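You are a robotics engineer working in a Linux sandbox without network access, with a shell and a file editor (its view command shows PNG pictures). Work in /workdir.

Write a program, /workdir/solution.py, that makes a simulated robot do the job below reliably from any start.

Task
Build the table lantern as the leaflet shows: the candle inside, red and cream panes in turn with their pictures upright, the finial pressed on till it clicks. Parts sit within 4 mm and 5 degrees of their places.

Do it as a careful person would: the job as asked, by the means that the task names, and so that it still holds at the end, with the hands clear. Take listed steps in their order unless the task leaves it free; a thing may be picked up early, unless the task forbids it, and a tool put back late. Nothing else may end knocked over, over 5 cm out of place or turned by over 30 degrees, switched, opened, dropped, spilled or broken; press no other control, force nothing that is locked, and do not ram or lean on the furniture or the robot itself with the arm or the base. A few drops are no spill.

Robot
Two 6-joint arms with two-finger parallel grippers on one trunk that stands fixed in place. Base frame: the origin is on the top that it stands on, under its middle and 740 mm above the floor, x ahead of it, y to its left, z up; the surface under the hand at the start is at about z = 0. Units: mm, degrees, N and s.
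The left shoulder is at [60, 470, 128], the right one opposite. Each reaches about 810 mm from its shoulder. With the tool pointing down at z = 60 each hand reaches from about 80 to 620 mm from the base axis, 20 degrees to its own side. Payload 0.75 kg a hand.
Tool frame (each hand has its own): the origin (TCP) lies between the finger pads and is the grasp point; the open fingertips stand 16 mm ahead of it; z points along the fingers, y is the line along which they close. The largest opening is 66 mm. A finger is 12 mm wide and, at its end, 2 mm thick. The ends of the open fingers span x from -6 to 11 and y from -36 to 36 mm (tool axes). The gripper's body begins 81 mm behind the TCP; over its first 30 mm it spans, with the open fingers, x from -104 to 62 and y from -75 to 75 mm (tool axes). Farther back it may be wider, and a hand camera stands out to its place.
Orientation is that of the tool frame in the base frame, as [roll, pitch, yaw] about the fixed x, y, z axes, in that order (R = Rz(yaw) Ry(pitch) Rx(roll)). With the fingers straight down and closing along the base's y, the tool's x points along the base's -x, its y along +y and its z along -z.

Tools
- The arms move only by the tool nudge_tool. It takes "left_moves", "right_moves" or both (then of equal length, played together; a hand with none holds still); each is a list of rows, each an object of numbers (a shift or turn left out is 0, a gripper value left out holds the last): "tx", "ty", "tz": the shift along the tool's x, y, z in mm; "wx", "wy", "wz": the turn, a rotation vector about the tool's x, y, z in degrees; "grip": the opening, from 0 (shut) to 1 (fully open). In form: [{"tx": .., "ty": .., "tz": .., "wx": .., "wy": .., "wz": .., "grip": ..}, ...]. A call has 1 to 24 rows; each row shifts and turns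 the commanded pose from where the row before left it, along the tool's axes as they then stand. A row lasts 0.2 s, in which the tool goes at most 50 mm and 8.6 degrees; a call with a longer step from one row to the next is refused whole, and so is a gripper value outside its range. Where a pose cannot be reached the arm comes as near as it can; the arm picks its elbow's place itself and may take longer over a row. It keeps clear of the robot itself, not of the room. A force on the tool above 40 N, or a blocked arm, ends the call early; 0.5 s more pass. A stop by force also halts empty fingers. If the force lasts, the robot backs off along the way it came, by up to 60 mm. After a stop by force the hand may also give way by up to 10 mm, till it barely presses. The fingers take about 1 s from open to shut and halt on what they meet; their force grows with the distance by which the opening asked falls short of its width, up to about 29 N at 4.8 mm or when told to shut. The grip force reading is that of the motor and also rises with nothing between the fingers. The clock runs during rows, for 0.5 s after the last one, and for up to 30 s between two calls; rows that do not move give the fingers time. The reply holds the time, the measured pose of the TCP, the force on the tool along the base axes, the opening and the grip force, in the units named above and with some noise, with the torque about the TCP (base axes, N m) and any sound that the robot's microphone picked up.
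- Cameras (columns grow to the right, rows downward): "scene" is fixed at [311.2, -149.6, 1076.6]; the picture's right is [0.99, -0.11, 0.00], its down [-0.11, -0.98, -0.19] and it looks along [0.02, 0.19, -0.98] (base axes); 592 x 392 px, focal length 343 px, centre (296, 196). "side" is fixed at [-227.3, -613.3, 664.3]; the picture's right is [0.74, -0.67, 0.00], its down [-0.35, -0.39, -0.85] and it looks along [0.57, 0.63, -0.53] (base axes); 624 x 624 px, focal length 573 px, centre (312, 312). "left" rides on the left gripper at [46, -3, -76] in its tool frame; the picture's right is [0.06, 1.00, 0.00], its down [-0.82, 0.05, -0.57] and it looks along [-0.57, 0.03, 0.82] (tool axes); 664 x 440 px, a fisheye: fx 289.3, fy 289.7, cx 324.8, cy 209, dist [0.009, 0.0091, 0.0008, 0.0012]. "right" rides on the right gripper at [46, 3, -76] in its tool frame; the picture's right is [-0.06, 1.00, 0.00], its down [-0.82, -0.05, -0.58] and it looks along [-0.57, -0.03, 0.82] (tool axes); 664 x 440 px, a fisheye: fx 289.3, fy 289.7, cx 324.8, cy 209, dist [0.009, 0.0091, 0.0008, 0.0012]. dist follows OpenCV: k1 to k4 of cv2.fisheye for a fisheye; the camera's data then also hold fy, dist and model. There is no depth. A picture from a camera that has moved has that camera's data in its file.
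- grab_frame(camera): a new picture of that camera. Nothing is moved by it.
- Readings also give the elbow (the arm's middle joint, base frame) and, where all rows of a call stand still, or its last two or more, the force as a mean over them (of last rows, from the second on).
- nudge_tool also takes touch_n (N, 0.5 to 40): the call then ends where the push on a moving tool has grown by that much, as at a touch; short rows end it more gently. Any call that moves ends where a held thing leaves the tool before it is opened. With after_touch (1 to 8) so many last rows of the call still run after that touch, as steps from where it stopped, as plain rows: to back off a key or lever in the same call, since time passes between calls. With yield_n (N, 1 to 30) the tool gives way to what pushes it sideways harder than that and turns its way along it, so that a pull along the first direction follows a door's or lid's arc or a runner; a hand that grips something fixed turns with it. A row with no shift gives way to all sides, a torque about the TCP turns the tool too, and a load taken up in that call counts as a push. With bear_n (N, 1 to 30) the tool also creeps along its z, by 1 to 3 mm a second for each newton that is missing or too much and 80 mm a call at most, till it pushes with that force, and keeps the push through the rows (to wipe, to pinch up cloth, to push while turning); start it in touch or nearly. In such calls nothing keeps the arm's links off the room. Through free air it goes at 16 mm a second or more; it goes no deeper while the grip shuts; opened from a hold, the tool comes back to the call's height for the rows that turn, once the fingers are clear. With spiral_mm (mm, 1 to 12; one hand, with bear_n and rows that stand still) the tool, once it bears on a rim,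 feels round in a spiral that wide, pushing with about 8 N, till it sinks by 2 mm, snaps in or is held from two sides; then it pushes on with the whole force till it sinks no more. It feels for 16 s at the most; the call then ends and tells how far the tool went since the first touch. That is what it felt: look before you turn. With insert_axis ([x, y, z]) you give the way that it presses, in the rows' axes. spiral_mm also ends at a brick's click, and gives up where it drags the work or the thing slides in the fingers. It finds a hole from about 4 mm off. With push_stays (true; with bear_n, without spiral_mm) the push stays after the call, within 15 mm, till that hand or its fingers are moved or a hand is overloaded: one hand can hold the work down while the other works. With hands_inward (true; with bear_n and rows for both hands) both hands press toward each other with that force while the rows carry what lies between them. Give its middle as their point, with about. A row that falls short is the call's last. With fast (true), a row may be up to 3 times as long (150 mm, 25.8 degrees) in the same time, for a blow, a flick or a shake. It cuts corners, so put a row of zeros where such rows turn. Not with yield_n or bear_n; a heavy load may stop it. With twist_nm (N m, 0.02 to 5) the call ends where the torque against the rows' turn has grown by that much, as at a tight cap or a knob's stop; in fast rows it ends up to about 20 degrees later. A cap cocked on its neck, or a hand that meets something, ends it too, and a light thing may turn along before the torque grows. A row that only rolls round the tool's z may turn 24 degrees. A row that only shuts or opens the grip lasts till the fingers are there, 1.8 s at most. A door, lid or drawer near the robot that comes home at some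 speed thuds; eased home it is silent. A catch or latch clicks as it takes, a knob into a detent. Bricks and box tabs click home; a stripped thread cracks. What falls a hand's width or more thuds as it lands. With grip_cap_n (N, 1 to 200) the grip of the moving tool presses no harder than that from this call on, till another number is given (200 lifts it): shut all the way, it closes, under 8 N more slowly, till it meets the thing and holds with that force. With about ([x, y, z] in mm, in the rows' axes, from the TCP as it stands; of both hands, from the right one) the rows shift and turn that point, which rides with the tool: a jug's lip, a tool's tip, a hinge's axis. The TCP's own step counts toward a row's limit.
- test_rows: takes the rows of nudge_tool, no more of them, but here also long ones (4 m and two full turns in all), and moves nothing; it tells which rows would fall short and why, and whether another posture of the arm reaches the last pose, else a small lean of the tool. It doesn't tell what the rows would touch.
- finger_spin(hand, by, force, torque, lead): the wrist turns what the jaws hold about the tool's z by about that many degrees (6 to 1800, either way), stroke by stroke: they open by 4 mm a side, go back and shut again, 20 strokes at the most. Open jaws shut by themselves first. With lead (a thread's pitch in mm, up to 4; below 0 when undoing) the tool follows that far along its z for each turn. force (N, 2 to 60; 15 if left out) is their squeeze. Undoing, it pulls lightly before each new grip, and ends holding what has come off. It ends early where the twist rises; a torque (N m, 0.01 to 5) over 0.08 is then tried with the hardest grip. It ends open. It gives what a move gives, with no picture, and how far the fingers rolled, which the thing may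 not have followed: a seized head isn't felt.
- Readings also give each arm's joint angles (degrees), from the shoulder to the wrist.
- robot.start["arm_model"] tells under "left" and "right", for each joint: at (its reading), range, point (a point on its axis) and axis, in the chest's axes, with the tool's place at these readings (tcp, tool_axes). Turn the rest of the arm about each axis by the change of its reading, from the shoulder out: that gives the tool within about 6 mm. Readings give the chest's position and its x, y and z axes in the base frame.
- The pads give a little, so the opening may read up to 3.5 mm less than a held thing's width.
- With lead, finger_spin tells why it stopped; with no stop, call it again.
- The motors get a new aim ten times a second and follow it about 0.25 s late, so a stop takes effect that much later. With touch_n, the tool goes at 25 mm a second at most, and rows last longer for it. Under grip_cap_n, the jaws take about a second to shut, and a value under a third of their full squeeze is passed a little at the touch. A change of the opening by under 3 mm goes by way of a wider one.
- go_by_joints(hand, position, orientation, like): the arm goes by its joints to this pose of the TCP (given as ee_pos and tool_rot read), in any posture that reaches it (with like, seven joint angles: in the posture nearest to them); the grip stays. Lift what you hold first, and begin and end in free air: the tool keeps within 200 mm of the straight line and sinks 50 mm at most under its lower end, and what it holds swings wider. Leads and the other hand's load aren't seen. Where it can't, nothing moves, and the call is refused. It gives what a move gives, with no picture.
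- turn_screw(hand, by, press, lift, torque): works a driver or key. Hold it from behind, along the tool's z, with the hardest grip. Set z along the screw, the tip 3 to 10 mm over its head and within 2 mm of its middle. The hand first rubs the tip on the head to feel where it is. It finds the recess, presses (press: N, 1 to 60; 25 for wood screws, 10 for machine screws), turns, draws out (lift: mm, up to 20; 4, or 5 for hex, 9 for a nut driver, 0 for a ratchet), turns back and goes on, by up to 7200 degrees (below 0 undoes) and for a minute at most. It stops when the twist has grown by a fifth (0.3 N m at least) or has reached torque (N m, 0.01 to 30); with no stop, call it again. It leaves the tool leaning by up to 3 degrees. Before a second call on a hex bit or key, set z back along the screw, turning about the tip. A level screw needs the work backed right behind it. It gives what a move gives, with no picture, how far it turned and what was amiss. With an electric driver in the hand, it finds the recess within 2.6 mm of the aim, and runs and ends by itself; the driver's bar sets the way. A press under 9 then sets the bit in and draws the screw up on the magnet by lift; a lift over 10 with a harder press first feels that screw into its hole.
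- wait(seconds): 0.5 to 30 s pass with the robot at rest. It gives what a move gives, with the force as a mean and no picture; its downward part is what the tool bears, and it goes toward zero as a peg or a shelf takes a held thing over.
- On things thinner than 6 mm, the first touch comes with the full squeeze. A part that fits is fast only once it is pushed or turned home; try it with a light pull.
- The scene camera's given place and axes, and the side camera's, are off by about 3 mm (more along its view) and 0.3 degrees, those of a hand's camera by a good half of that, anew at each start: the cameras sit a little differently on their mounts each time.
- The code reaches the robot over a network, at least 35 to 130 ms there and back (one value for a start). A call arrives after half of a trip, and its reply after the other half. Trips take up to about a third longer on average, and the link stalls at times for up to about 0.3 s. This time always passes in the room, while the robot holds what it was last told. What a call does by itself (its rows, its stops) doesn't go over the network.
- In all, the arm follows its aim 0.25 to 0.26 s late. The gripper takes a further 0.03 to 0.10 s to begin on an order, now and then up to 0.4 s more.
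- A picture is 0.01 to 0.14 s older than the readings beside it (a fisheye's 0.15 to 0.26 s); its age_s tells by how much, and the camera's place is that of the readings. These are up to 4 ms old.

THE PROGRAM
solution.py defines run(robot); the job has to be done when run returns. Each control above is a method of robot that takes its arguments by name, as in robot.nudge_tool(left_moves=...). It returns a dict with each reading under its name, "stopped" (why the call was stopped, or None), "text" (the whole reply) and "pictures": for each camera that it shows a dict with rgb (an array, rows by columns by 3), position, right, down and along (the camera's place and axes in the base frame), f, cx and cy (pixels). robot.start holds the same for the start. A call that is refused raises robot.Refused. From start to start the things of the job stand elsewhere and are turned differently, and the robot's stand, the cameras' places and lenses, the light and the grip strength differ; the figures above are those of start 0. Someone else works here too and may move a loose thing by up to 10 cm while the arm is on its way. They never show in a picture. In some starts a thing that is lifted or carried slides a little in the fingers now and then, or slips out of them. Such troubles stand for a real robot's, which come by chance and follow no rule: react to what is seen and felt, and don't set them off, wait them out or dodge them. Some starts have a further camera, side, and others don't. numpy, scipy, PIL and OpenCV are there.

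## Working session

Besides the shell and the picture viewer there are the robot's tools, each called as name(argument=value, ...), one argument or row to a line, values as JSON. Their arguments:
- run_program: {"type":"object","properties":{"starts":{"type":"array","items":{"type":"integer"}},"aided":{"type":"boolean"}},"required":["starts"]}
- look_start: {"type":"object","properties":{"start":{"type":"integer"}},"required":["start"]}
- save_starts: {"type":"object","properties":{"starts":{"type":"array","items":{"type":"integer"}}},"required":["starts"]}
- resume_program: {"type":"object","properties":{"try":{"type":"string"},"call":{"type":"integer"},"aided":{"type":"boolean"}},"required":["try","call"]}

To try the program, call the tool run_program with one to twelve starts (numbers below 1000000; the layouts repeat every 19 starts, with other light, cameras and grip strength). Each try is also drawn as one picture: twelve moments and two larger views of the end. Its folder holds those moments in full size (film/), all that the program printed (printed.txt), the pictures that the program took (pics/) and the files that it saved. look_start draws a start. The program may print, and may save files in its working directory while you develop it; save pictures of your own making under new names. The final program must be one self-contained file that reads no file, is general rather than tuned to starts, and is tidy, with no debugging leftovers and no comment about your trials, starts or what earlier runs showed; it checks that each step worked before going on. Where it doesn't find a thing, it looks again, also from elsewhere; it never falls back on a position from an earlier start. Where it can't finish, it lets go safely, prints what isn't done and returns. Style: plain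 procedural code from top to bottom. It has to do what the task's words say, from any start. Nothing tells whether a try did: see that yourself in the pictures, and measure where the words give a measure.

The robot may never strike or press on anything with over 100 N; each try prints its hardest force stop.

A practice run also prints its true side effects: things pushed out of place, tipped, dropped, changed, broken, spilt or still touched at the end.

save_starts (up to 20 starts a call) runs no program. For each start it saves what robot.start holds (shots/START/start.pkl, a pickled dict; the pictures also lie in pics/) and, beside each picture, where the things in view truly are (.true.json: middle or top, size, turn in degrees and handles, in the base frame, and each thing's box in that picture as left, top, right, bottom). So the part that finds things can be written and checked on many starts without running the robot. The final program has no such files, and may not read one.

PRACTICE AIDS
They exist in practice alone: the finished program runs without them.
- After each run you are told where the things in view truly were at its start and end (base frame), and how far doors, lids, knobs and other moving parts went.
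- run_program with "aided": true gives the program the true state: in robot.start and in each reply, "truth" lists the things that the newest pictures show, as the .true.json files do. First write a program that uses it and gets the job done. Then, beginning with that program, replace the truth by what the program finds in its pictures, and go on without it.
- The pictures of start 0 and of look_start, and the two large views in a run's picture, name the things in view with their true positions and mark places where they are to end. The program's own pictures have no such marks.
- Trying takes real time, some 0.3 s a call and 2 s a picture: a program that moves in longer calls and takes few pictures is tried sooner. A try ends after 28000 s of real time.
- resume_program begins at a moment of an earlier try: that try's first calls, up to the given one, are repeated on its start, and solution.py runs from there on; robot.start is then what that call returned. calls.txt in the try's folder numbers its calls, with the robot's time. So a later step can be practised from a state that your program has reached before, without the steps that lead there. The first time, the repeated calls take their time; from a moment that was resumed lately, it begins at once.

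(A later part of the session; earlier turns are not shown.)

```bash
cd /workdir; cat src/d_*.py src/e_*.py src/f_*.py
```

```text
# ---------------------------------------------------------------- the parts' shapes

DECK = 26.0
PLINTH_RADIUS, FLANGE_RADIUS, FLANGE_TOP = 82.0, 88.0, 8.0
HOLE_RING, HOLE_RADIUS, WELL_RADIUS = 66.0, 4.9, 20.0
SLOT_RING, SLOT_HALF_LENGTH, SLOT_HALF_WIDTH = 57.13, 25.6, 3.1
FLOOR = 10.0

FINGER = [solid([(9, -0.7, 17.5), (-3, -0.7, 17.5), (9, 3, 17.5), (-3, 3, 17.5),
                 (18, 0.5, -33), (-18, 0.5, -33), (18, 24, -31), (-18, 24, -31)]),
          solid(np.r_[box(-18, 18, 0.5, 24, -34, -31), box(-29, 29, 3, 28, -56, -44), box(-29, 29, 3, 45, -80, -70)])]


def finger_bodies(tool, opening):
    sides = [tool @ np.diag([1, s, 1, 1]) @ pose((0, opening / 2, 0)) for s in (1, -1)]
    return [(piece, side) for side in sides for piece in FINGER]


def cavity_rims():
    """The rims of the slots, the holes and the well, each with a test for being inside it."""
    rims = []
    a, b = SLOT_HALF_WIDTH, SLOT_HALF_LENGTH
    slot = np.concatenate([edge_line((s * a, -b, 0), (s * a, b, 0), (-s, 0, 0)) for s in (1, -1)]
                          + [edge_line((-a, s * b, 0), (a, s * b, 0), (0, -s, 0), 1.2) for s in (1, -1)])
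    for k in range(6):
        rims.append((flat(0, 0, DECK, 30 + 60 * k) @ flat(SLOT_RING, 0), slot,
                     lambda p: np.minimum(a - np.abs(p[:, 0]), b - np.abs(p[:, 1]))))
        rims.append((flat(0, 0, DECK, 60 * k) @ flat(HOLE_RING, 0), edge_circle(HOLE_RADIUS, 0, 14, -1),
                     lambda p: HOLE_RADIUS - norm(p[:, :2], axis=1)))
    rims.append((flat(0, 0, DECK), edge_circle(WELL_RADIUS, 0, 40, -1), lambda p: WELL_RADIUS - norm(p[:, :2], axis=1)))
    return rims


def prism_edges(radius, z, dark=0.0):
    corners = ring(radius, z)
    return np.concatenate([edge_line(corners[k], corners[(k + 1) % 6], dark * ring(1, 0, 6, 30)[k], 3.5, 3) for k in range(6)])


RIMS = cavity_rims()
DECK_EDGES = prism_edges(PLINTH_RADIUS, DECK)
FOOT_EDGES = prism_edges(FLANGE_RADIUS, 0)


def plinth_outline(eye):
    """Rims count where a broad band of dark wall lies next to them."""
    edges = []
    clear = 0.009 * norm(eye - (0, 0, DECK))
    for T, rim, inside in RIMS:
        seen_from = apply(inv(T), eye)
        wall = np.ones(len(rim), bool)
        for depth in (0.15, clear):
            p = rim[:, :3] + depth * rim[:, 6:9]
            wall &= inside(p + (p - seen_from) * (DECK - FLOOR) / max(seen_from[2], 1.0)) < 0
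        edges.append(placed_edges(T, rim[wall]))
    outward = np.cross(DECK_EDGES[:, 3:6], (0, 0, 1))
    slope = ((eye - DECK_EDGES[:, :3]) * outward).sum(1) / max(eye[2] - DECK, 1.0)
    flange = (FLANGE_RADIUS - PLINTH_RADIUS) * 0.866 + slope * (DECK - FLANGE_TOP)
    edges.append(DECK_EDGES[(flange < 0) | (slope * (DECK - FLANGE_TOP) > clear)])
    return np.concatenate(edges)


def turned_outline(profile, creases=(), dark=0.0, step=2.0):
    """The outline of a round part with this profile of (radius, height), from the foot up."""
    profile = np.array([(0, profile[0][1])] + list(profile) + [(0, profile[-1][1])], float)
    runs = np.diff(profile, axis=0)
    normals = np.c_[runs[:, 1], -runs[:, 0]] / norm(runs, axis=1)[:, None]
    bodies = [(solid(np.r_[ring(max(r0 - 0.2, 0.1), z0 + 0.1, 20), ring(max(r1 - 0.2, 0.1), z1 - 0.1, 20)]), np.eye(4))
              for (r0, z0), (r1, z1) in zip(profile, profile[1:]) if z1 - z0 > 0.5]

    def outline(eye):
        edges = []
        bearing, distance = np.arctan2(eye[1], eye[0]), np.hypot(eye[0], eye[1]) + 1e-6
        for k in range(1, len(runs)):
            (r, z), (nr, nz) = profile[k], normals[k]
            if normals[k - 1, 0] * nz - normals[k - 1, 1] * nr > 0.05 and r > 2:
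                circle = edge_circle(r, z, int(max(16, 7 * r / step)))
                out = np.cross(circle[:, 3:6], (0, 0, 1))
                facing = [((eye - circle[:, :3]) * (n[0] * out + (0, 0, n[1]))).sum(1) > 0 for n in normals[k - 1:k + 1]]
                rim = facing[0] != facing[1]
                circle[rim, 6:9] = dark * (normals[k - 1, 0] * out[rim] + (0, 0, normals[k - 1, 1])
                                           + nr * out[rim] + (0, 0, nz))
                edges.append(circle[rim | (facing[0] & facing[1] & (z in creases))])
            cosine = (r * nr + (z - eye[2]) * nz) / (distance * max(nr, 1e-6))
            if abs(cosine) < 1 and norm(runs[k]) > 3:
                for a in bearing + np.arccos(cosine) * np.array([1, -1]):
                    out = np.array([np.cos(a), np.sin(a), 0])
                    edges.append(edge_line(r * out + (0, 0, z), profile[k + 1, 0] * out + (0, 0, profile[k + 1, 1]),
                                           dark * out, max(1.5 * step, norm(runs[k]) / 16), 1.0))
        edges = np.concatenate(edges)
        return edges[~hidden(eye, edges[:, :3], bodies)]

    return outline


def box_edges(corners, step):
    """The twelve edges of a box, each with the normals of the two faces that meet there."""
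    middle, edges = corners.mean(0), []
    for i, a in enumerate(corners):
        for axis, bit in enumerate((4, 2, 1)):
            if not i & bit:
                faces = np.delete(np.diag(np.sign(a - middle)), axis, 0)
                edges.append((edge_line(a, corners[i | bit], -faces.sum(0), step, 1.0), faces))
    return edges


PANE_HEIGHT, PANE_HALF_WIDTH, PANE_HALF_THICKNESS = 112.9, 24.65, 2.4
PICTURE_HALF_WIDTH, PICTURE_FOOT, PICTURE_TOP = 20.9, 15.9, 108.35
PANE_CORNERS = box(-PANE_HALF_THICKNESS, PANE_HALF_THICKNESS, -PANE_HALF_WIDTH, PANE_HALF_WIDTH, 0, PANE_HEIGHT)
PANE_EDGES = box_edges(PANE_CORNERS, 2.0)


def pane_outline(eye):
    edges = [line for line, faces in PANE_EDGES if ((faces @ (eye - line[0, :3])) > 0).sum() == 1]
    x, y = np.sign(eye[0]) * PANE_HALF_THICKNESS, PICTURE_HALF_WIDTH
    if abs(eye[0]) > 0.08 * norm(eye):
        edges += [edge_line((x, s * y, PICTURE_FOOT), (x, s * y, PICTURE_TOP), (0, s, 0), 3.0) for s in (1, -1)]
        edges += [edge_line((x, -y, z), (x, y, z), (0, 0, s), 1.5) for z, s in ((PICTURE_FOOT, -1), (PICTURE_TOP, 1))]
    return np.concatenate(edges)


POST_HEIGHT, PEG = 124.0, 12.0
POST_PROFILE = [(2.6, 0), (4.3, 4), (4.3, PEG), (6.5, PEG), (6.5, POST_HEIGHT - PEG), (4.3, POST_HEIGHT - PEG),
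                (4.3, POST_HEIGHT - 4), (2.6, POST_HEIGHT)]
CANDLE_PROFILE = [(19, 0), (19, 56), (17.8, 57.5), (1.5, 57.5), (3.9, 64.6), (0.5, 75)]
FINIAL_PROFILE = [(12.8, 0), (12.8, 15), (10.5, 15.1), (5, 20), (8.9, 24.5), (8.9, 28), (0.6, 39)]
KNOB_PROFILE = [(17, 44), (17, 58), (2.6, 58), (2.6, 70), (1.5, 71)]
POST_BANDS = np.concatenate([edge_circle(6.5, z, count) + np.r_[np.zeros(8), -1] for z, count in ((26.5, 30), (99.5, 30))])
plain_post_outline = turned_outline(POST_PROFILE, creases=(POST_HEIGHT,), dark=-1.0, step=1.0)
candle_outline = turned_outline(CANDLE_PROFILE)
finial_outline = turned_outline(FINIAL_PROFILE, creases=(15, 28), step=1.2)
knob_outline = turned_outline(KNOB_PROFILE, creases=(58,))


def post_outline(eye):
    facing = ((eye - POST_BANDS[:, :3])[:, :2] * POST_BANDS[:, :2]).sum(1) > 0.3 * 6.5 * norm(eye[:2])
    return np.r_[plain_post_outline(eye), POST_BANDS[facing]]


EAVE_RADIUS, EAVE_FOOT, EAVE_TOP, KNOB_TOP, PIN_TOP = 96.0, 14.0, 18.0, 58.0, 71.0
RIB_RADIUS, RIB_COURSE = 1.7, [(96, 19.1), (55.3, 27.0), (24, 41.7)]
RIB_LINES = np.concatenate([edge_line(a, b, step=3.5, trim=4) for foot, head in zip(RIB_COURSE, RIB_COURSE[1:])
                            for a, b in zip(ring(*foot), ring(*head))])
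EAVE_EDGES = prism_edges(EAVE_RADIUS, EAVE_FOOT), prism_edges(EAVE_RADIUS, EAVE_TOP)
ROOF_COVER = [(solid(corners), np.eye(4)) for corners in (
    np.r_[ring(95, 14), ring(95, 17), ring(55, 25)], np.r_[ring(55, 25), ring(24, 39.5)], np.r_[ring(19, 44, 12), ring(19, 60, 12)])]


def roof_outline(eye):
    low, high = EAVE_EDGES
    outside = ((eye - high[:, :3]) * np.cross(high[:, 3:6], (0, 0, 1))).sum(1) > 0
    side = np.cross(RIB_LINES[:, 3:6], eye - RIB_LINES[:, :3])
    side /= norm(side, axis=1)[:, None]
    edges = np.concatenate([high[~outside], low[outside]]
                           + [np.c_[RIB_LINES[:, :3] + s * RIB_RADIUS * side, RIB_LINES[:, 3:6], -s * side] for s in (1, -1)])
    return np.r_[edges[~hidden(eye, edges[:, :3], ROOF_COVER)], knob_outline(eye)]


BAR_TOP, BAR_HALF_LENGTH = 19.0, 130.0
BARS = [(-105.0, 14.0), (0.0, 12.2), (90.0, 12.2)]
BAR_EDGES = [edge for x, half in BARS
             for edge in box_edges(box(x - half, x + half, -BAR_HALF_LENGTH, BAR_HALF_LENGTH, 5, BAR_TOP), 4.0)]
BAR_BODIES = [solid(box(x - half + 0.5, x + half - 0.5, -129.5, 129.5, 4, BAR_TOP - 0.3)) for x, half in BARS]


def rack_outline(eye):
    edges = []
    for line, faces in BAR_EDGES:
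        if faces[1, 2] > 0:
            side = faces[0] @ (eye - line[0, :3]) / norm(eye - line[:, :3], axis=1) ** 2
            edges.append(np.c_[line[:, :6], np.outer(side > 0, faces[0])][(side < 0) | (side > 6e-4)])
    return np.concatenate(edges)


# ---------------------------------------------------------------- the arms' kinematics

JOINTS = [0, 1, 3, 4, 5, 6]


def make_chain(start, side):
    model = start['arm_model'][side]
    chest = from_axes(start['chest axes'], start['chest position'])
    axes = np.array(model['axis'], float)[JOINTS] @ chest[:3, :3].T
    return dict(axes=axes / norm(axes, axis=1)[:, None], points=apply(chest, np.array(model['point'])[JOINTS]),
                at=np.array(model['at'], float)[JOINTS], range=np.array(model['range'], float)[JOINTS],
                tool=chest @ from_axes(model['tool_axes'], model['tcp']))


def links(chain, q):
    """The tool's pose, and the joints' axes and points, at the joint angles q."""
    T, axes, points = np.eye(4), np.empty((6, 3)), np.empty((6, 3))
    for j in range(6):
        axes[j], points[j] = T[:3, :3] @ chain['axes'][j], T[:3, :3] @ chain['points'][j] + T[:3, 3]
        step = pose(turn=chain['axes'][j] * (q[j] - chain['at'][j]))
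        step[:3, 3] = chain['points'][j] - step[:3, :3] @ chain['points'][j]
        T = T @ step
    return T @ chain['tool'], axes, points


def forward(chain, q):
    return links(chain, q)[0]


def joint_rates(chain, q, point=None):
    """The tool's pose, and the motion of a point on it for a degree of each joint."""
    T, axes, points = links(chain, q)
    point = T[:3, 3] if point is None else point
    return T, np.r_[np.cross(axes, point - points).T * DEG, axes.T]


def solve(chain, T, q):
    """The joint angles near q that put the tool at T, or None."""
    q = np.array(q, float)
    for _ in range(30):
        here, rates = joint_rates(chain, q)
        miss = gap(T, here)
        if np.abs(miss).max() < 2e-3:
            return q
        step = np.linalg.solve(rates.T @ rates + 1e-4 * np.eye(6), rates.T @ miss)
        q += step / max(1, np.abs(step).max() / 20)
    return None


def grip_pose(position, yaw, pitch=0.0):
    """The tool pointing down, its camera behind it as seen along yaw, its tip pitched ahead."""
    return flat(*position, yaw) @ pose(turn=(0, 180 - pitch, 0))


def rows_between(A, B):
    """Rows from pose A to pose B, rounded as the robot rounds them, and the pose at which they end."""
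    whole, start, rows = gap(B, A), A, []
    count = int(max(1, np.ceil(norm(whole[:3]) / 48), np.ceil(norm(whole[3:]) / 8.4)))
    for k in range(count):
        step = motion(inv(A) @ moved(start, whole * (k + 1) / count))
        step = np.r_[step[:3].round(1), step[3:].round(2)]
        rows.append(dict(zip(('tx', 'ty', 'tz', 'wx', 'wy', 'wz'), map(float, step))))
        A = A @ pose(step[:3], step[3:])
    return rows, A


def read_pose(reply, side):
    T = pose(reply[side + '_ee_pos'])
    T[:3, :3] = Rotation.from_euler('xyz', reply[side + '_tool_rot'], degrees=True).as_matrix()
    return T


# ---------------------------------------------------------------- where the hands truly are
# The joints' readings, the arms' feet and the hand cameras' mounts are all a little off. These
# errors are estimated together with the places of the large things, from every picture of them.

SIDES = ('left', 'right')
ERRORS = {'left': slice(0, 18), 'right': slice(18, 36), 'plinth': slice(36, 39), 'rack': slice(39, 42), 'roof': slice(42, 45)}
ARM_DOUBT = [1.0, 0.7, 0.7, 2.2, 2.2, 2.5] + [1.3] * 3 + [0.2] * 3 + [1.5] * 3 + [0.3] * 3


def make_world(robot):
    world = dict(robot=robot, x=np.zeros(45), P=np.diag(np.array(ARM_DOUBT * 2 + [100.0] * 9) ** 2),
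                 level={'plinth': 0.0, 'rack': 0.0, 'roof': TRAY_FLOOR}, known=set(), parts=[], tray=None, leaflet=None, sounds='')
    for side in SIDES:
        tool = read_pose(robot.start, side)
        lens = dict(make_view(robot.start['pictures'][side]), side=side)
        world[side] = dict(chain=make_chain(robot.start, side), aim=tool, way=np.zeros(6), calibrated=False,
                           lens=lens, camera=inv(tool) @ lens['T'],
                           lag=np.array([[-0.2, -1.0, -0.45, -0.6, -0.3, -0.2], [0.2, 0.1, 0.45, 0.6, 0.3, 0.2]]))
    take_reply(world, robot.start)
    return world


def take_reply(world, reply):
    world['reply'] = reply
    world['sounds'] += str(reply.get('heard', ''))
    for side in SIDES:
        arm, tool = world[side], read_pose(reply, side)
        angles = np.array(reply[side + '_joint angles'], float)[JOINTS]
        exact = solve(arm['chain'], tool, angles)
        arm['q'] = exact if exact is not None and np.abs(exact - angles).max() < 1.5 else angles
        arm['opening'] = reply[side + '_width']


def foot_error(world, side, x):
    foot = pose(world[side]['chain']['points'][0])
    return foot @ pose(x[12:15], x[15:18]) @ inv(foot)


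def tool_pose(world, side, q=None, x=None):
    x = (world['x'] if x is None else x)[ERRORS[side]]
    q = world[side]['q'] if q is None else q
    return foot_error(world, side, x) @ forward(world[side]['chain'], q + x[:6])


def camera_mount(world, side, x=None):
    x = (world['x'] if x is None else x)[ERRORS[side]]
    return world[side]['camera'] @ pose(x[6:9], x[9:12])


def joints_for(world, side, T, near):
    """The joint readings at which the tool truly stands at T, or None."""
    x = world['x'][ERRORS[side]]
    q = solve(world[side]['chain'], inv(foot_error(world, side, x)) @ T, near + x[:6])
    return None if q is None else q - x[:6]


def thing_pose(world, name, x=None):
    a, b, yaw = (world['x'] if x is None else x)[ERRORS[name]]
    return flat(a, b, world['level'][name], yaw)


def set_thing(world, name, T, shift, turn):
    k = ERRORS[name]
    world['x'][k] = T[0, 3], T[1, 3], yaw_of(T)
    world['P'][k, :] = world['P'][:, k] = 0
    world['P'][k, k] = np.diag([shift, shift, turn]) ** 2
    world['known'].add(name)


def loosen(world, name, shift, turn):
    """Allows for a thing having been nudged."""
    world['P'][ERRORS[name], ERRORS[name]] += np.diag([shift, shift, turn]) ** 2


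def error_rates(world, view, point, x, name=None):
    """How a thing at the point seems to move in a hand's picture with each of the errors."""
    side = view['side']
    rates = np.zeros((6, len(x)))
    camera = tool_pose(world, side, view['q'], x) @ camera_mount(world, side, x)
    foot = pose(world[side]['chain']['points'][0])
    rigid = [np.block([[T[:3, :3], np.cross(T[:3, :3].T * DEG, point - T[:3, 3]).T], [np.zeros((3, 3)), T[:3, :3]]])
             for T in (camera, foot)]
    rates[:, ERRORS[side]] = -np.hstack([joint_rates(world[side]['chain'], view['q'] + x[ERRORS[side]][:6], point)[1]] + rigid)
    if name:
        rates[[0, 1, 5], np.arange(len(x))[ERRORS[name]]] = 1
    return rates


def unexplained(view, T):
    slack = spread_of(0.5, 0.25, T, view['T'][:3, 3])
    return slack @ slack.T + np.diag([0.1] * 3 + [0.1] * 3) ** 2


def doubt(world, view, T, name=None, extra=np.zeros((6, 6))):
    """One-sigma motions by which a thing may seem out of its expected place T in a hand's picture."""
    rates = error_rates(world, view, T[:3, 3], world['x'], name)
    return np.linalg.cholesky(rates @ world['P'] @ rates.T + unexplained(view, T) + extra @ extra.T)


def learn(world, view, name, found):
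    """Takes in that a hand's picture showed the named thing as found."""
    side, x = view['side'], world['x']
    in_camera = inv(view['T']) @ found['T']
    noise = 2 * found['spread'] @ found['spread'].T + unexplained(view, found['T'])
    for _ in range(3):
        seen = tool_pose(world, side, view['q'], x) @ camera_mount(world, side, x) @ in_camera
        rates = error_rates(world, view, seen[:3, 3], x, name)
        gain = world['P'] @ rates.T @ inv(rates @ world['P'] @ rates.T + noise)
        x = world['x'] + gain @ (gap(seen, thing_pose(world, name, x)) + rates @ (x - world['x']))
    P = world['P'] - gain @ rates @ world['P']
    world['x'], world['P'] = x, (P + P.T) / 2
    aim_view(world, view)
    found['T'] = view['T'] @ in_camera


def aim_view(world, view):
    view['tool'] = tool_pose(world, view['side'], view['q'])
    view['T'] = view['tool'] @ camera_mount(world, view['side'])
    view['blocks'] = finger_bodies(view['tool'], view['opening'])


def hand_view(world, side):
    """A picture from a hand's camera once the arm has come to rest."""
    take_reply(world, world['robot'].wait(seconds=0.5))
    view = make_view(world['robot'].grab_frame(camera=side)['pictures'][side])
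    view.update(side=side, q=world[side]['q'].copy(), opening=world[side]['opening'])
    aim_view(world, view)
    return view


# ---------------------------------------------------------------- moving
# A joint stays stuck till its aim is some way off, and then trails it by that much. arm['lag'] holds
# this lag for moving backwards and forwards; it is added to every aim and learned anew from each move.
LAG_LIMIT = np.array([0.5, 1.4, 1.0, 1.0, 0.7, 0.5])


def send(world, side, aims):
    """Plays the aims (poses in the terms of the readings). False if the robot stopped early."""
    arm, rows = world[side], []
    for aim in aims:
        more, arm['aim'] = rows_between(arm['aim'], aim)
        rows += more
    for k in range(0, len(rows), 24):
        reply = world['robot'].nudge_tool(**{side + '_moves': rows[k:k + 24]})
        take_reply(world, reply)
        if reply['stopped']:
            arm['aim'] = read_pose(reply, side)
            return False
    return True


def set_grip(world, side, opening):
    rows = [dict(grip=float(np.clip(opening / 66.0, 0, 1))), dict(tx=0.0), dict(tx=0.0)]
    take_reply(world, world['robot'].nudge_tool(**{side + '_moves': rows}))


def drive(world, side, path, learning=True):
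    """Moves the joints through the readings in path, with their lag made good."""
    arm = world[side]
    path = np.array([arm['q']] + list(path))
    way, turning_point, aims = np.zeros(6), path[0].copy(), []
    for q in path[1:]:
        change = q - turning_point
        moving = (np.abs(change) > 0.02) | (change * way > 0)
        way = np.where(moving, np.sign(change), way)
        turning_point = np.where(moving, q, turning_point)
        aim = turning_point + arm['lag'].mean(0) + way * (arm['lag'][1] - arm['lag'][0]) / 2
        aims.append(forward(arm['chain'], aim))
    arm['way'] = way
    if not send(world, side, aims):
        return False
    if learning and np.abs(path[-1] - arm['q']).max() > 4:
        arm['aim'] = forward(arm['chain'], arm['q'] + aim - path[-1])
        return False
    for j in np.flatnonzero(way) if learning else []:
        k = int(way[j] > 0)
        stuck = way[j] * (arm['q'][j] - path[0, j]) < 0.03 and len(path) == 2
        arm['lag'][k, j] += np.clip(aim[j] - arm['q'][j] - arm['lag'][k, j], -1, 1) * (1.0 if stuck else 0.7)
    arm['lag'] = arm['lag'].mean(0) + np.outer([-1, 1], np.clip((arm['lag'][1] - arm['lag'][0]) / 2, 0.08, LAG_LIMIT))
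    return True


def go_on(world, side, path):
    """Carries the last move on through the path. No joint turns back, so that its lag stays the same."""
    arm = world[side]
    aim = solve(arm['chain'], arm['aim'], arm['q'])
    changes = np.array(path) - arm['q']
    changes[(changes * arm['way'] < 0) & (np.abs(changes[-1]) < 0.2)] = 0
    return send(world, side, [forward(arm['chain'], aim + change) for change in changes])


def line_path(world, side, poses, stride=30.0, swing=6.0, start=None):
    """Joint readings along straight lines through the poses, or None if one is out of reach."""
    q = world[side]['q'] if start is None else start
    here, path = tool_pose(world, side, q), []
    for T in poses:
        d = gap(T, here)
        count = int(max(1, np.ceil(norm(d[:3]) / stride), np.ceil(norm(d[3:]) / swing)))
        for k in range(count):
            q = joints_for(world, side, moved(here, d * (k + 1) / count), q)
            if q is None:
                return None
            path.append(q)
        here = T
    return path
```

```bash
cd /workdir; cat src/g_*.py src/h_*.py
```

```text
# ---------------------------------------------------------------- finding things by their colours
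# A picture is laid out as a map of the table at a thing's height. The thing is where the map has
# its colour within its shape and not around it.

MAP_STEP, MAP_CORNER, MAP_SIZE = 2.5, np.array([-150.0, -560.0]), (320, 448)
MAP_POINTS = MAP_CORNER + MAP_STEP * np.stack(np.indices(MAP_SIZE), -1)
ROUND_THINGS = {'plinth': (20, 78, 86, 100), 'roof': (21, 84, 92, 106), 'candle': (57, 15, 24, 32), 'finial': (16, 10, 17, 24)}
USUAL_TABLE = (0.05, -0.17, 4.85)
TRAY, RACK_TRAY, RACK_TRAY_SHIFT, TRAY_FLOOR, TRAY_RIM = (145, 135), (145, 143), -15, 5.0, 13.0


def ramp(value, low, high):
    return np.clip((value - low) / (high - low), 0, 1)


def tints(view):
    """Each pixel's redness, blueness and brightness, as logarithms relative to the table's."""
    if 'tints' not in view:
        rgb = np.maximum(view['rgb'], 4)
        tint = np.log(np.stack([rgb[..., 0] / rgb[..., 1], rgb[..., 2] / rgb[..., 1], rgb.mean(2)], -1))
        pixels = project(view, np.insert(MAP_POINTS[60:240:3, 40:-40:3].reshape(-1, 2), 2, 0, axis=1))
        table = sample(tint, pixels[in_picture(view, pixels)])
        table = table[(np.abs(table - USUAL_TABLE) < (0.12, 0.14, 0.55)).all(1)]
        view['tints'] = tint - np.float32(np.median(table, 0) if len(table) > 200 else USUAL_TABLE)
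    return np.moveaxis(view['tints'], 2, 0)


def likeness(view, name):
    red, blue, bright = tints(view)
    if name == 'plinth':
        return ramp(red, 0.05, 0.15) * ramp(red, 0.85, 0.7) * ramp(bright, 0.25, 0.1)
    if name == 'roof':
        return ramp(red, 0.2, 0.75)
    if name == 'finial':
        return ramp(blue, -0.2, -0.55) * ramp(red + blue / 2, 0.25, 0.05)
    if name == 'tray':
        return ramp(red, -0.08, -0.2) * ramp(bright, -1.5, -1.1)
    if name == 'leaflet':
        return ramp(bright, -0.1, 0.5)
    return ramp(bright, -0.1, 0.5) * ramp(blue, 0.0, -0.08) * ramp(blue, -0.45, -0.3)


def match(views, name, z, shapes, bodies=()):
    """For each place on the map, how well the best of the shapes (inside, around) fits, and which."""
    points = np.insert(MAP_POINTS.reshape(-1, 2), 2, z, axis=1)
    total, weight = np.zeros((len(shapes),) + MAP_SIZE), np.zeros((len(shapes),) + MAP_SIZE)
    for view in views:
        seen = in_sight(view, points, bodies).reshape(MAP_SIZE).astype(np.float32)
        like = seen * sample(likeness(view, name).astype(np.float32), project(view, points)).reshape(MAP_SIZE)
        for k, masks in enumerate(shapes):
            sums = [[cv2.filter2D(image, -1, mask / np.float32(mask.sum()), borderType=cv2.BORDER_CONSTANT)
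                     for image in (like, seen)] for mask in masks]
            (inside, inside_seen), (around, around_seen) = sums
            trust = ramp(np.minimum(inside_seen, around_seen), 0.3, 0.8)
            total[k] += trust * (inside / np.maximum(inside_seen, 0.1) - around / np.maximum(around_seen, 0.1))
            weight[k] += trust
    score = total / np.maximum(weight, 1)
    return score.max(0), score.argmax(0)


def shape_grid(reach, yaw=0.0):
    steps = np.arange(-int(reach / MAP_STEP), int(reach / MAP_STEP) + 1) * MAP_STEP
    x, y = np.meshgrid(steps, steps, indexing='ij')
    c, s = np.cos(yaw * DEG), np.sin(yaw * DEG)
    return c * x + s * y, c * y - s * x


def round_places(views, name, bodies=(), count=5, about=None, level=0.0):
    """The likeliest places of a round thing, best first, each as (score, place)."""
    z, inner, near, far = ROUND_THINGS[name]
    r = np.hypot(*shape_grid(far))
    score = match(views, name, level + z, [(r <= inner, (r >= near) & (r <= far))], bodies)[0]
    if about is not None:
        score[norm(MAP_POINTS - about, axis=2) > 30] = -1
    places = []
    for _ in range(count):
        best = np.unravel_index(score.argmax(), MAP_SIZE)
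        places.append((score[best], MAP_POINTS[best]))
        score[norm(MAP_POINTS - MAP_POINTS[best], axis=2) < near] = -1
    return places


def best_turned(views, name, z, shape, reach, allowed):
    """The score and pose of a thing that stands about square to the robot."""
    yaws = np.arange(-21, 22, 3)
    score, which = match(views, name, z, [shape(*shape_grid(reach, yaw)) for yaw in yaws])
    best = np.unravel_index(np.where(allowed, score, -1).argmax(), MAP_SIZE)
    return score[best], flat(*MAP_POINTS[best], 0, yaws[which[best]])


def tray_shape(x, y):
    edge = np.maximum(np.abs(x) - TRAY[0], np.abs(y) - TRAY[1])
    return (edge < 0) & (edge > -12), (edge > 0) & (edge < 12)


def rack_shape(x, y):
    edge = np.maximum(np.abs(x - RACK_TRAY_SHIFT) - RACK_TRAY[0], np.abs(y) - RACK_TRAY[1])
    bars = np.any([(np.abs(x - at) < half) & (np.abs(y) < BAR_HALF_LENGTH) for at, half in BARS], 0)
    return (edge < 0) & ~bars & ((edge > -12) | (np.abs(y) > 80)), ((edge > 0) & (edge < 12)) | bars


def leaflet_shape(x, y):
    return (np.abs(y) < 200) & (x > 0) & (x < 15), (np.abs(y) < 200) & (x < 0) & (x > -15)


# ---------------------------------------------------------------- the parts and the room around them
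# A part has a pose, 'at', in a frame: that of a large thing, of a hand, or of the table (None).

def column(radius, z0, z1, count=10):
    return np.r_[ring(radius, z0, count), ring(radius, z1, count)]


def make_kind(outline, hulls, turns, grip, pitches, widths, depths, play):
    """turns: how many turns about its axis leave it alike. grip: where the tool holds it.
    widths: the opening to take it, while it is held, and to let it go.
    depths: how far it goes into its seat, and how far the hand takes it. play: its room in the seat."""
    return dict(outline=outline, bodies=[solid(hull) for hull in hulls], skin=np.concatenate(hulls),
                turns=np.arange(turns) * 360.0 / turns, grip=grip, pitches=pitches, play=play,
                **dict(zip(('open', 'width', 'let go'), widths)), depth=depths[0], carried=depths[1])


KINDS = {
    'candle': make_kind(candle_outline, [column(18.8, 0, 57), column(3, 57, 74, 5)],
                        24, (0, 0, 48), (10, 20, 30), (62, 36.3, 50), (16.0, 15.0), 1.3),
    'pane': make_kind(pane_outline, [np.concatenate([box(-2.2, 2.2, -y, y, 0.2, 112.7) for y in (8, 24.45)])],
                      2, (0, 0, 112), (20, 25, 15, 30), (62, 48.4, 55), (16.0, 11.5), 0.9),
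    'post': make_kind(post_outline, [column(6.2, PEG, POST_HEIGHT - PEG), column(3, 0, POST_HEIGHT, 5)],
                      24, (-2, 0, 124.5), (20, 28), (30, 11.7, 22), (12.0, 7.5), 2.2),
    'roof': make_kind(roof_outline, [np.concatenate([ring(r, 0, 18) for r in (25, 50, 71)] + [column(82, 0, 14, 6)]),
                                     np.r_[column(95, 14, 17, 6), ring(82, 14, 6, 30), ring(24, 39)], column(16.5, 39, 57.7)],
                      6, (0, 0, 62), (10, 20), (60, 33.3, 50), (12.0, 12.0), 2.5),
    'finial': make_kind(finial_outline, [column(12.5, 0, 15), column(7, 15, 36, 6)],
                        24, (0, 0, 21), (10, 20, 0, 30), (42, 23.5, 36), (13.0, 13.0), 1.2)}

POST_TURNS = np.r_[0, np.arange(75, 286, 15)]
SWAYING_BODIES = {'candle': solid(column(19.5, 0, 57, 16)), 'post': solid(column(7.5, PEG, POST_HEIGHT)),
                  'pane': solid(np.r_[box(-2.6, 2.6, -24.8, 24.8, 16, 17), box(-6.5, 6.5, -25.8, 25.8, 113, 114)])}

ROOF_LEVEL = 126.0
CANDLE_SEAT, ROOF_SEAT, FINIAL_SEAT = flat(0, 0, FLOOR), flat(0, 0, ROOF_LEVEL), flat(0, 0, KNOB_TOP)
PANE_SEATS = [flat(0, 0, FLOOR, 30 + 60 * k) @ flat(SLOT_RING, 0) for k in range(6)]
POST_SEATS = [flat(0, 0, DECK - PEG, 60 * k) @ flat(HOLE_RING, 0) for k in range(6)]
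RACKED_PANES = [flat(x, y, 5) for x in (0, 90) for y in (-90, 0, 90)]
RACKED_POSTS = [flat(-105, y, 7) for y in np.arange(-112.5, 113, 45)]

PLINTH_BODIES = [solid(column(PLINTH_RADIUS - 0.3, 0, DECK - 0.3, 6)), solid(column(FLANGE_RADIUS, 0, FLANGE_TOP, 6))]
TABLE_BODY = solid(box(-400, 900, -900, 900, -50, 0))
TRUNK_BODIES = [solid(column(58, 0, 110)), solid(column(34, 0, 900))]
LEAFLET_BODY = solid([(x, y, z) for y in (-230, 230) for x, z in ((-4, 0), (160, 285), (160, 0))])
WALL_BODIES = [solid(box(370, 500, -1200, 500, 0, 900)), solid(box(-800, 500, 325, 500, 0, 900))]


def rim_bodies(half_x, half_y):
    return [solid(box(*sorted((s * half_x, s * (half_x - 6))), -half_y, half_y, 0, TRAY_RIM)) for s in (1, -1)] \
        + [solid(box(-half_x, half_x, *sorted((s * half_y, s * (half_y - 6))), 0, TRAY_RIM)) for s in (1, -1)]


TRAY_BODIES, RACK_TRAY_BODIES = rim_bodies(*TRAY), rim_bodies(*RACK_TRAY)


def add_part(world, name, kind, frame, at):
    part = dict(KINDS[kind], name=name, kind=kind, frame=frame, at=at, found=True, seated=False, tries=0)
    world['parts'].append(part)
    return part


def part_named(world, name):
    return next(part for part in world['parts'] if part['name'] == name)


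def held_part(world, side):
    return next((part for part in world['parts'] if part['frame'] == side), None)


def frame_pose(world, frame):
    if frame is None:
        return np.eye(4)
    return tool_pose(world, frame) if frame in SIDES else thing_pose(world, frame)


def part_pose(world, part):
    return frame_pose(world, part['frame']) @ part['at']


def work_bodies(world, without=(), held=False):
    """The things on the table, as (planes, pose)."""
    bodies = []
    for name, pieces in (('plinth', PLINTH_BODIES), ('rack', BAR_BODIES)):
        if name in world['known'] and name not in without:
            bodies += [(body, thing_pose(world, name)) for body in pieces]
    for part in world['parts']:
        if part['found'] and part['name'] not in without and (held or part['frame'] not in SIDES):
            bodies += [(body, part_pose(world, part)) for body in part['bodies']]
    return bodies


def tray_bodies(world):
    bodies = [] if world['tray'] is None else [(body, world['tray']) for body in TRAY_BODIES]
    if 'rack' in world['known']:
        bodies += [(body, thing_pose(world, 'rack') @ flat(RACK_TRAY_SHIFT, 0)) for body in RACK_TRAY_BODIES]
    return bodies


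def wall_bodies(world):
    """The robot's trunk, the leaflet, and the walls of the corner in which the rack stands."""
    bodies = [(body, np.eye(4)) for body in TRUNK_BODIES]
    if world['leaflet'] is not None:
        bodies.append((LEAFLET_BODY, world['leaflet']))
    if 'rack' in world['known']:
        bodies += [(body, thing_pose(world, 'rack')) for body in WALL_BODIES]
    return bodies


def stacked(bodies):
    """All the bodies' planes in base axes, as one array."""
    planes = [planes @ inv(T) for planes, T in bodies] or [np.array([[0, 0, 0, 1e3]])]
    most = max(map(len, planes))
    return np.array([np.resize(some, (most, 4)) for some in planes], np.float32)


def distances(stack, points):
    """How far each point is from the nearest body, or a little less."""
    lifted = np.c_[points, np.ones(len(points))].astype(np.float32)
    return (stack.reshape(-1, 4) @ lifted.T).reshape(stack.shape[:2] + (-1,)).max(1).min(0)


def slab_points(x0, x1, y0, y1, levels):
    x, y = np.linspace(x0, x1, int((x1 - x0) / 12) + 2), np.linspace(y0, y1, int((y1 - y0) / 12) + 2)
    return [(a, b, z) for z in levels for a in x for b in y if z == levels[0] or a in x[[0, -1]] or b in y[[0, -1]]]


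HAND_POINTS = np.array(slab_points(-40, 40, -75, 75, (-81, -125)) + slab_points(-104, 62, -28, 28, (-81, -135)))
FINGER_POINTS = np.array([(x * half, y * thick, z) for z, half, thick in (
    (17, 8, 3), (8, 10, 7), (-4, 12, 12), (-18, 15, 18), (-32, 18, 24), (-50, 29, 30), (-70, 29, 45))
    for x in (-1, 0, 1) for y in (0, 1)])
LIMB_RADIUS, ELBOW_RADIUS, WRIST_LENGTH = 40.0, 76.0, 200.0


def finger_points(opening):
    one = FINGER_POINTS + (0, opening / 2, 0)
    return np.r_[one, one * (1, -1, 1)]


def limb_points(world, side, q):
    joints = links(world[side]['chain'], q)[2]
    return np.r_[np.linspace(joints[1], joints[2], 4)[2:], np.linspace(joints[2], joints[4], 8)[1:], joints[5:]]


def arm_bodies(world, side):
    """Rough bodies of an arm, for what it hides from the scene camera."""
    joints = links(world[side]['chain'], world[side]['q'])[2]
    lump = box(-35, 35, -35, 35, -35, 35)
    return [(solid(np.r_[lump + joints[a], lump + joints[b]]), np.eye(4)) for a, b in ((1, 2), (2, 4), (4, 5))] \
        + [(solid(np.r_[HAND_POINTS, finger_points(66)]), tool_pose(world, side))]
```

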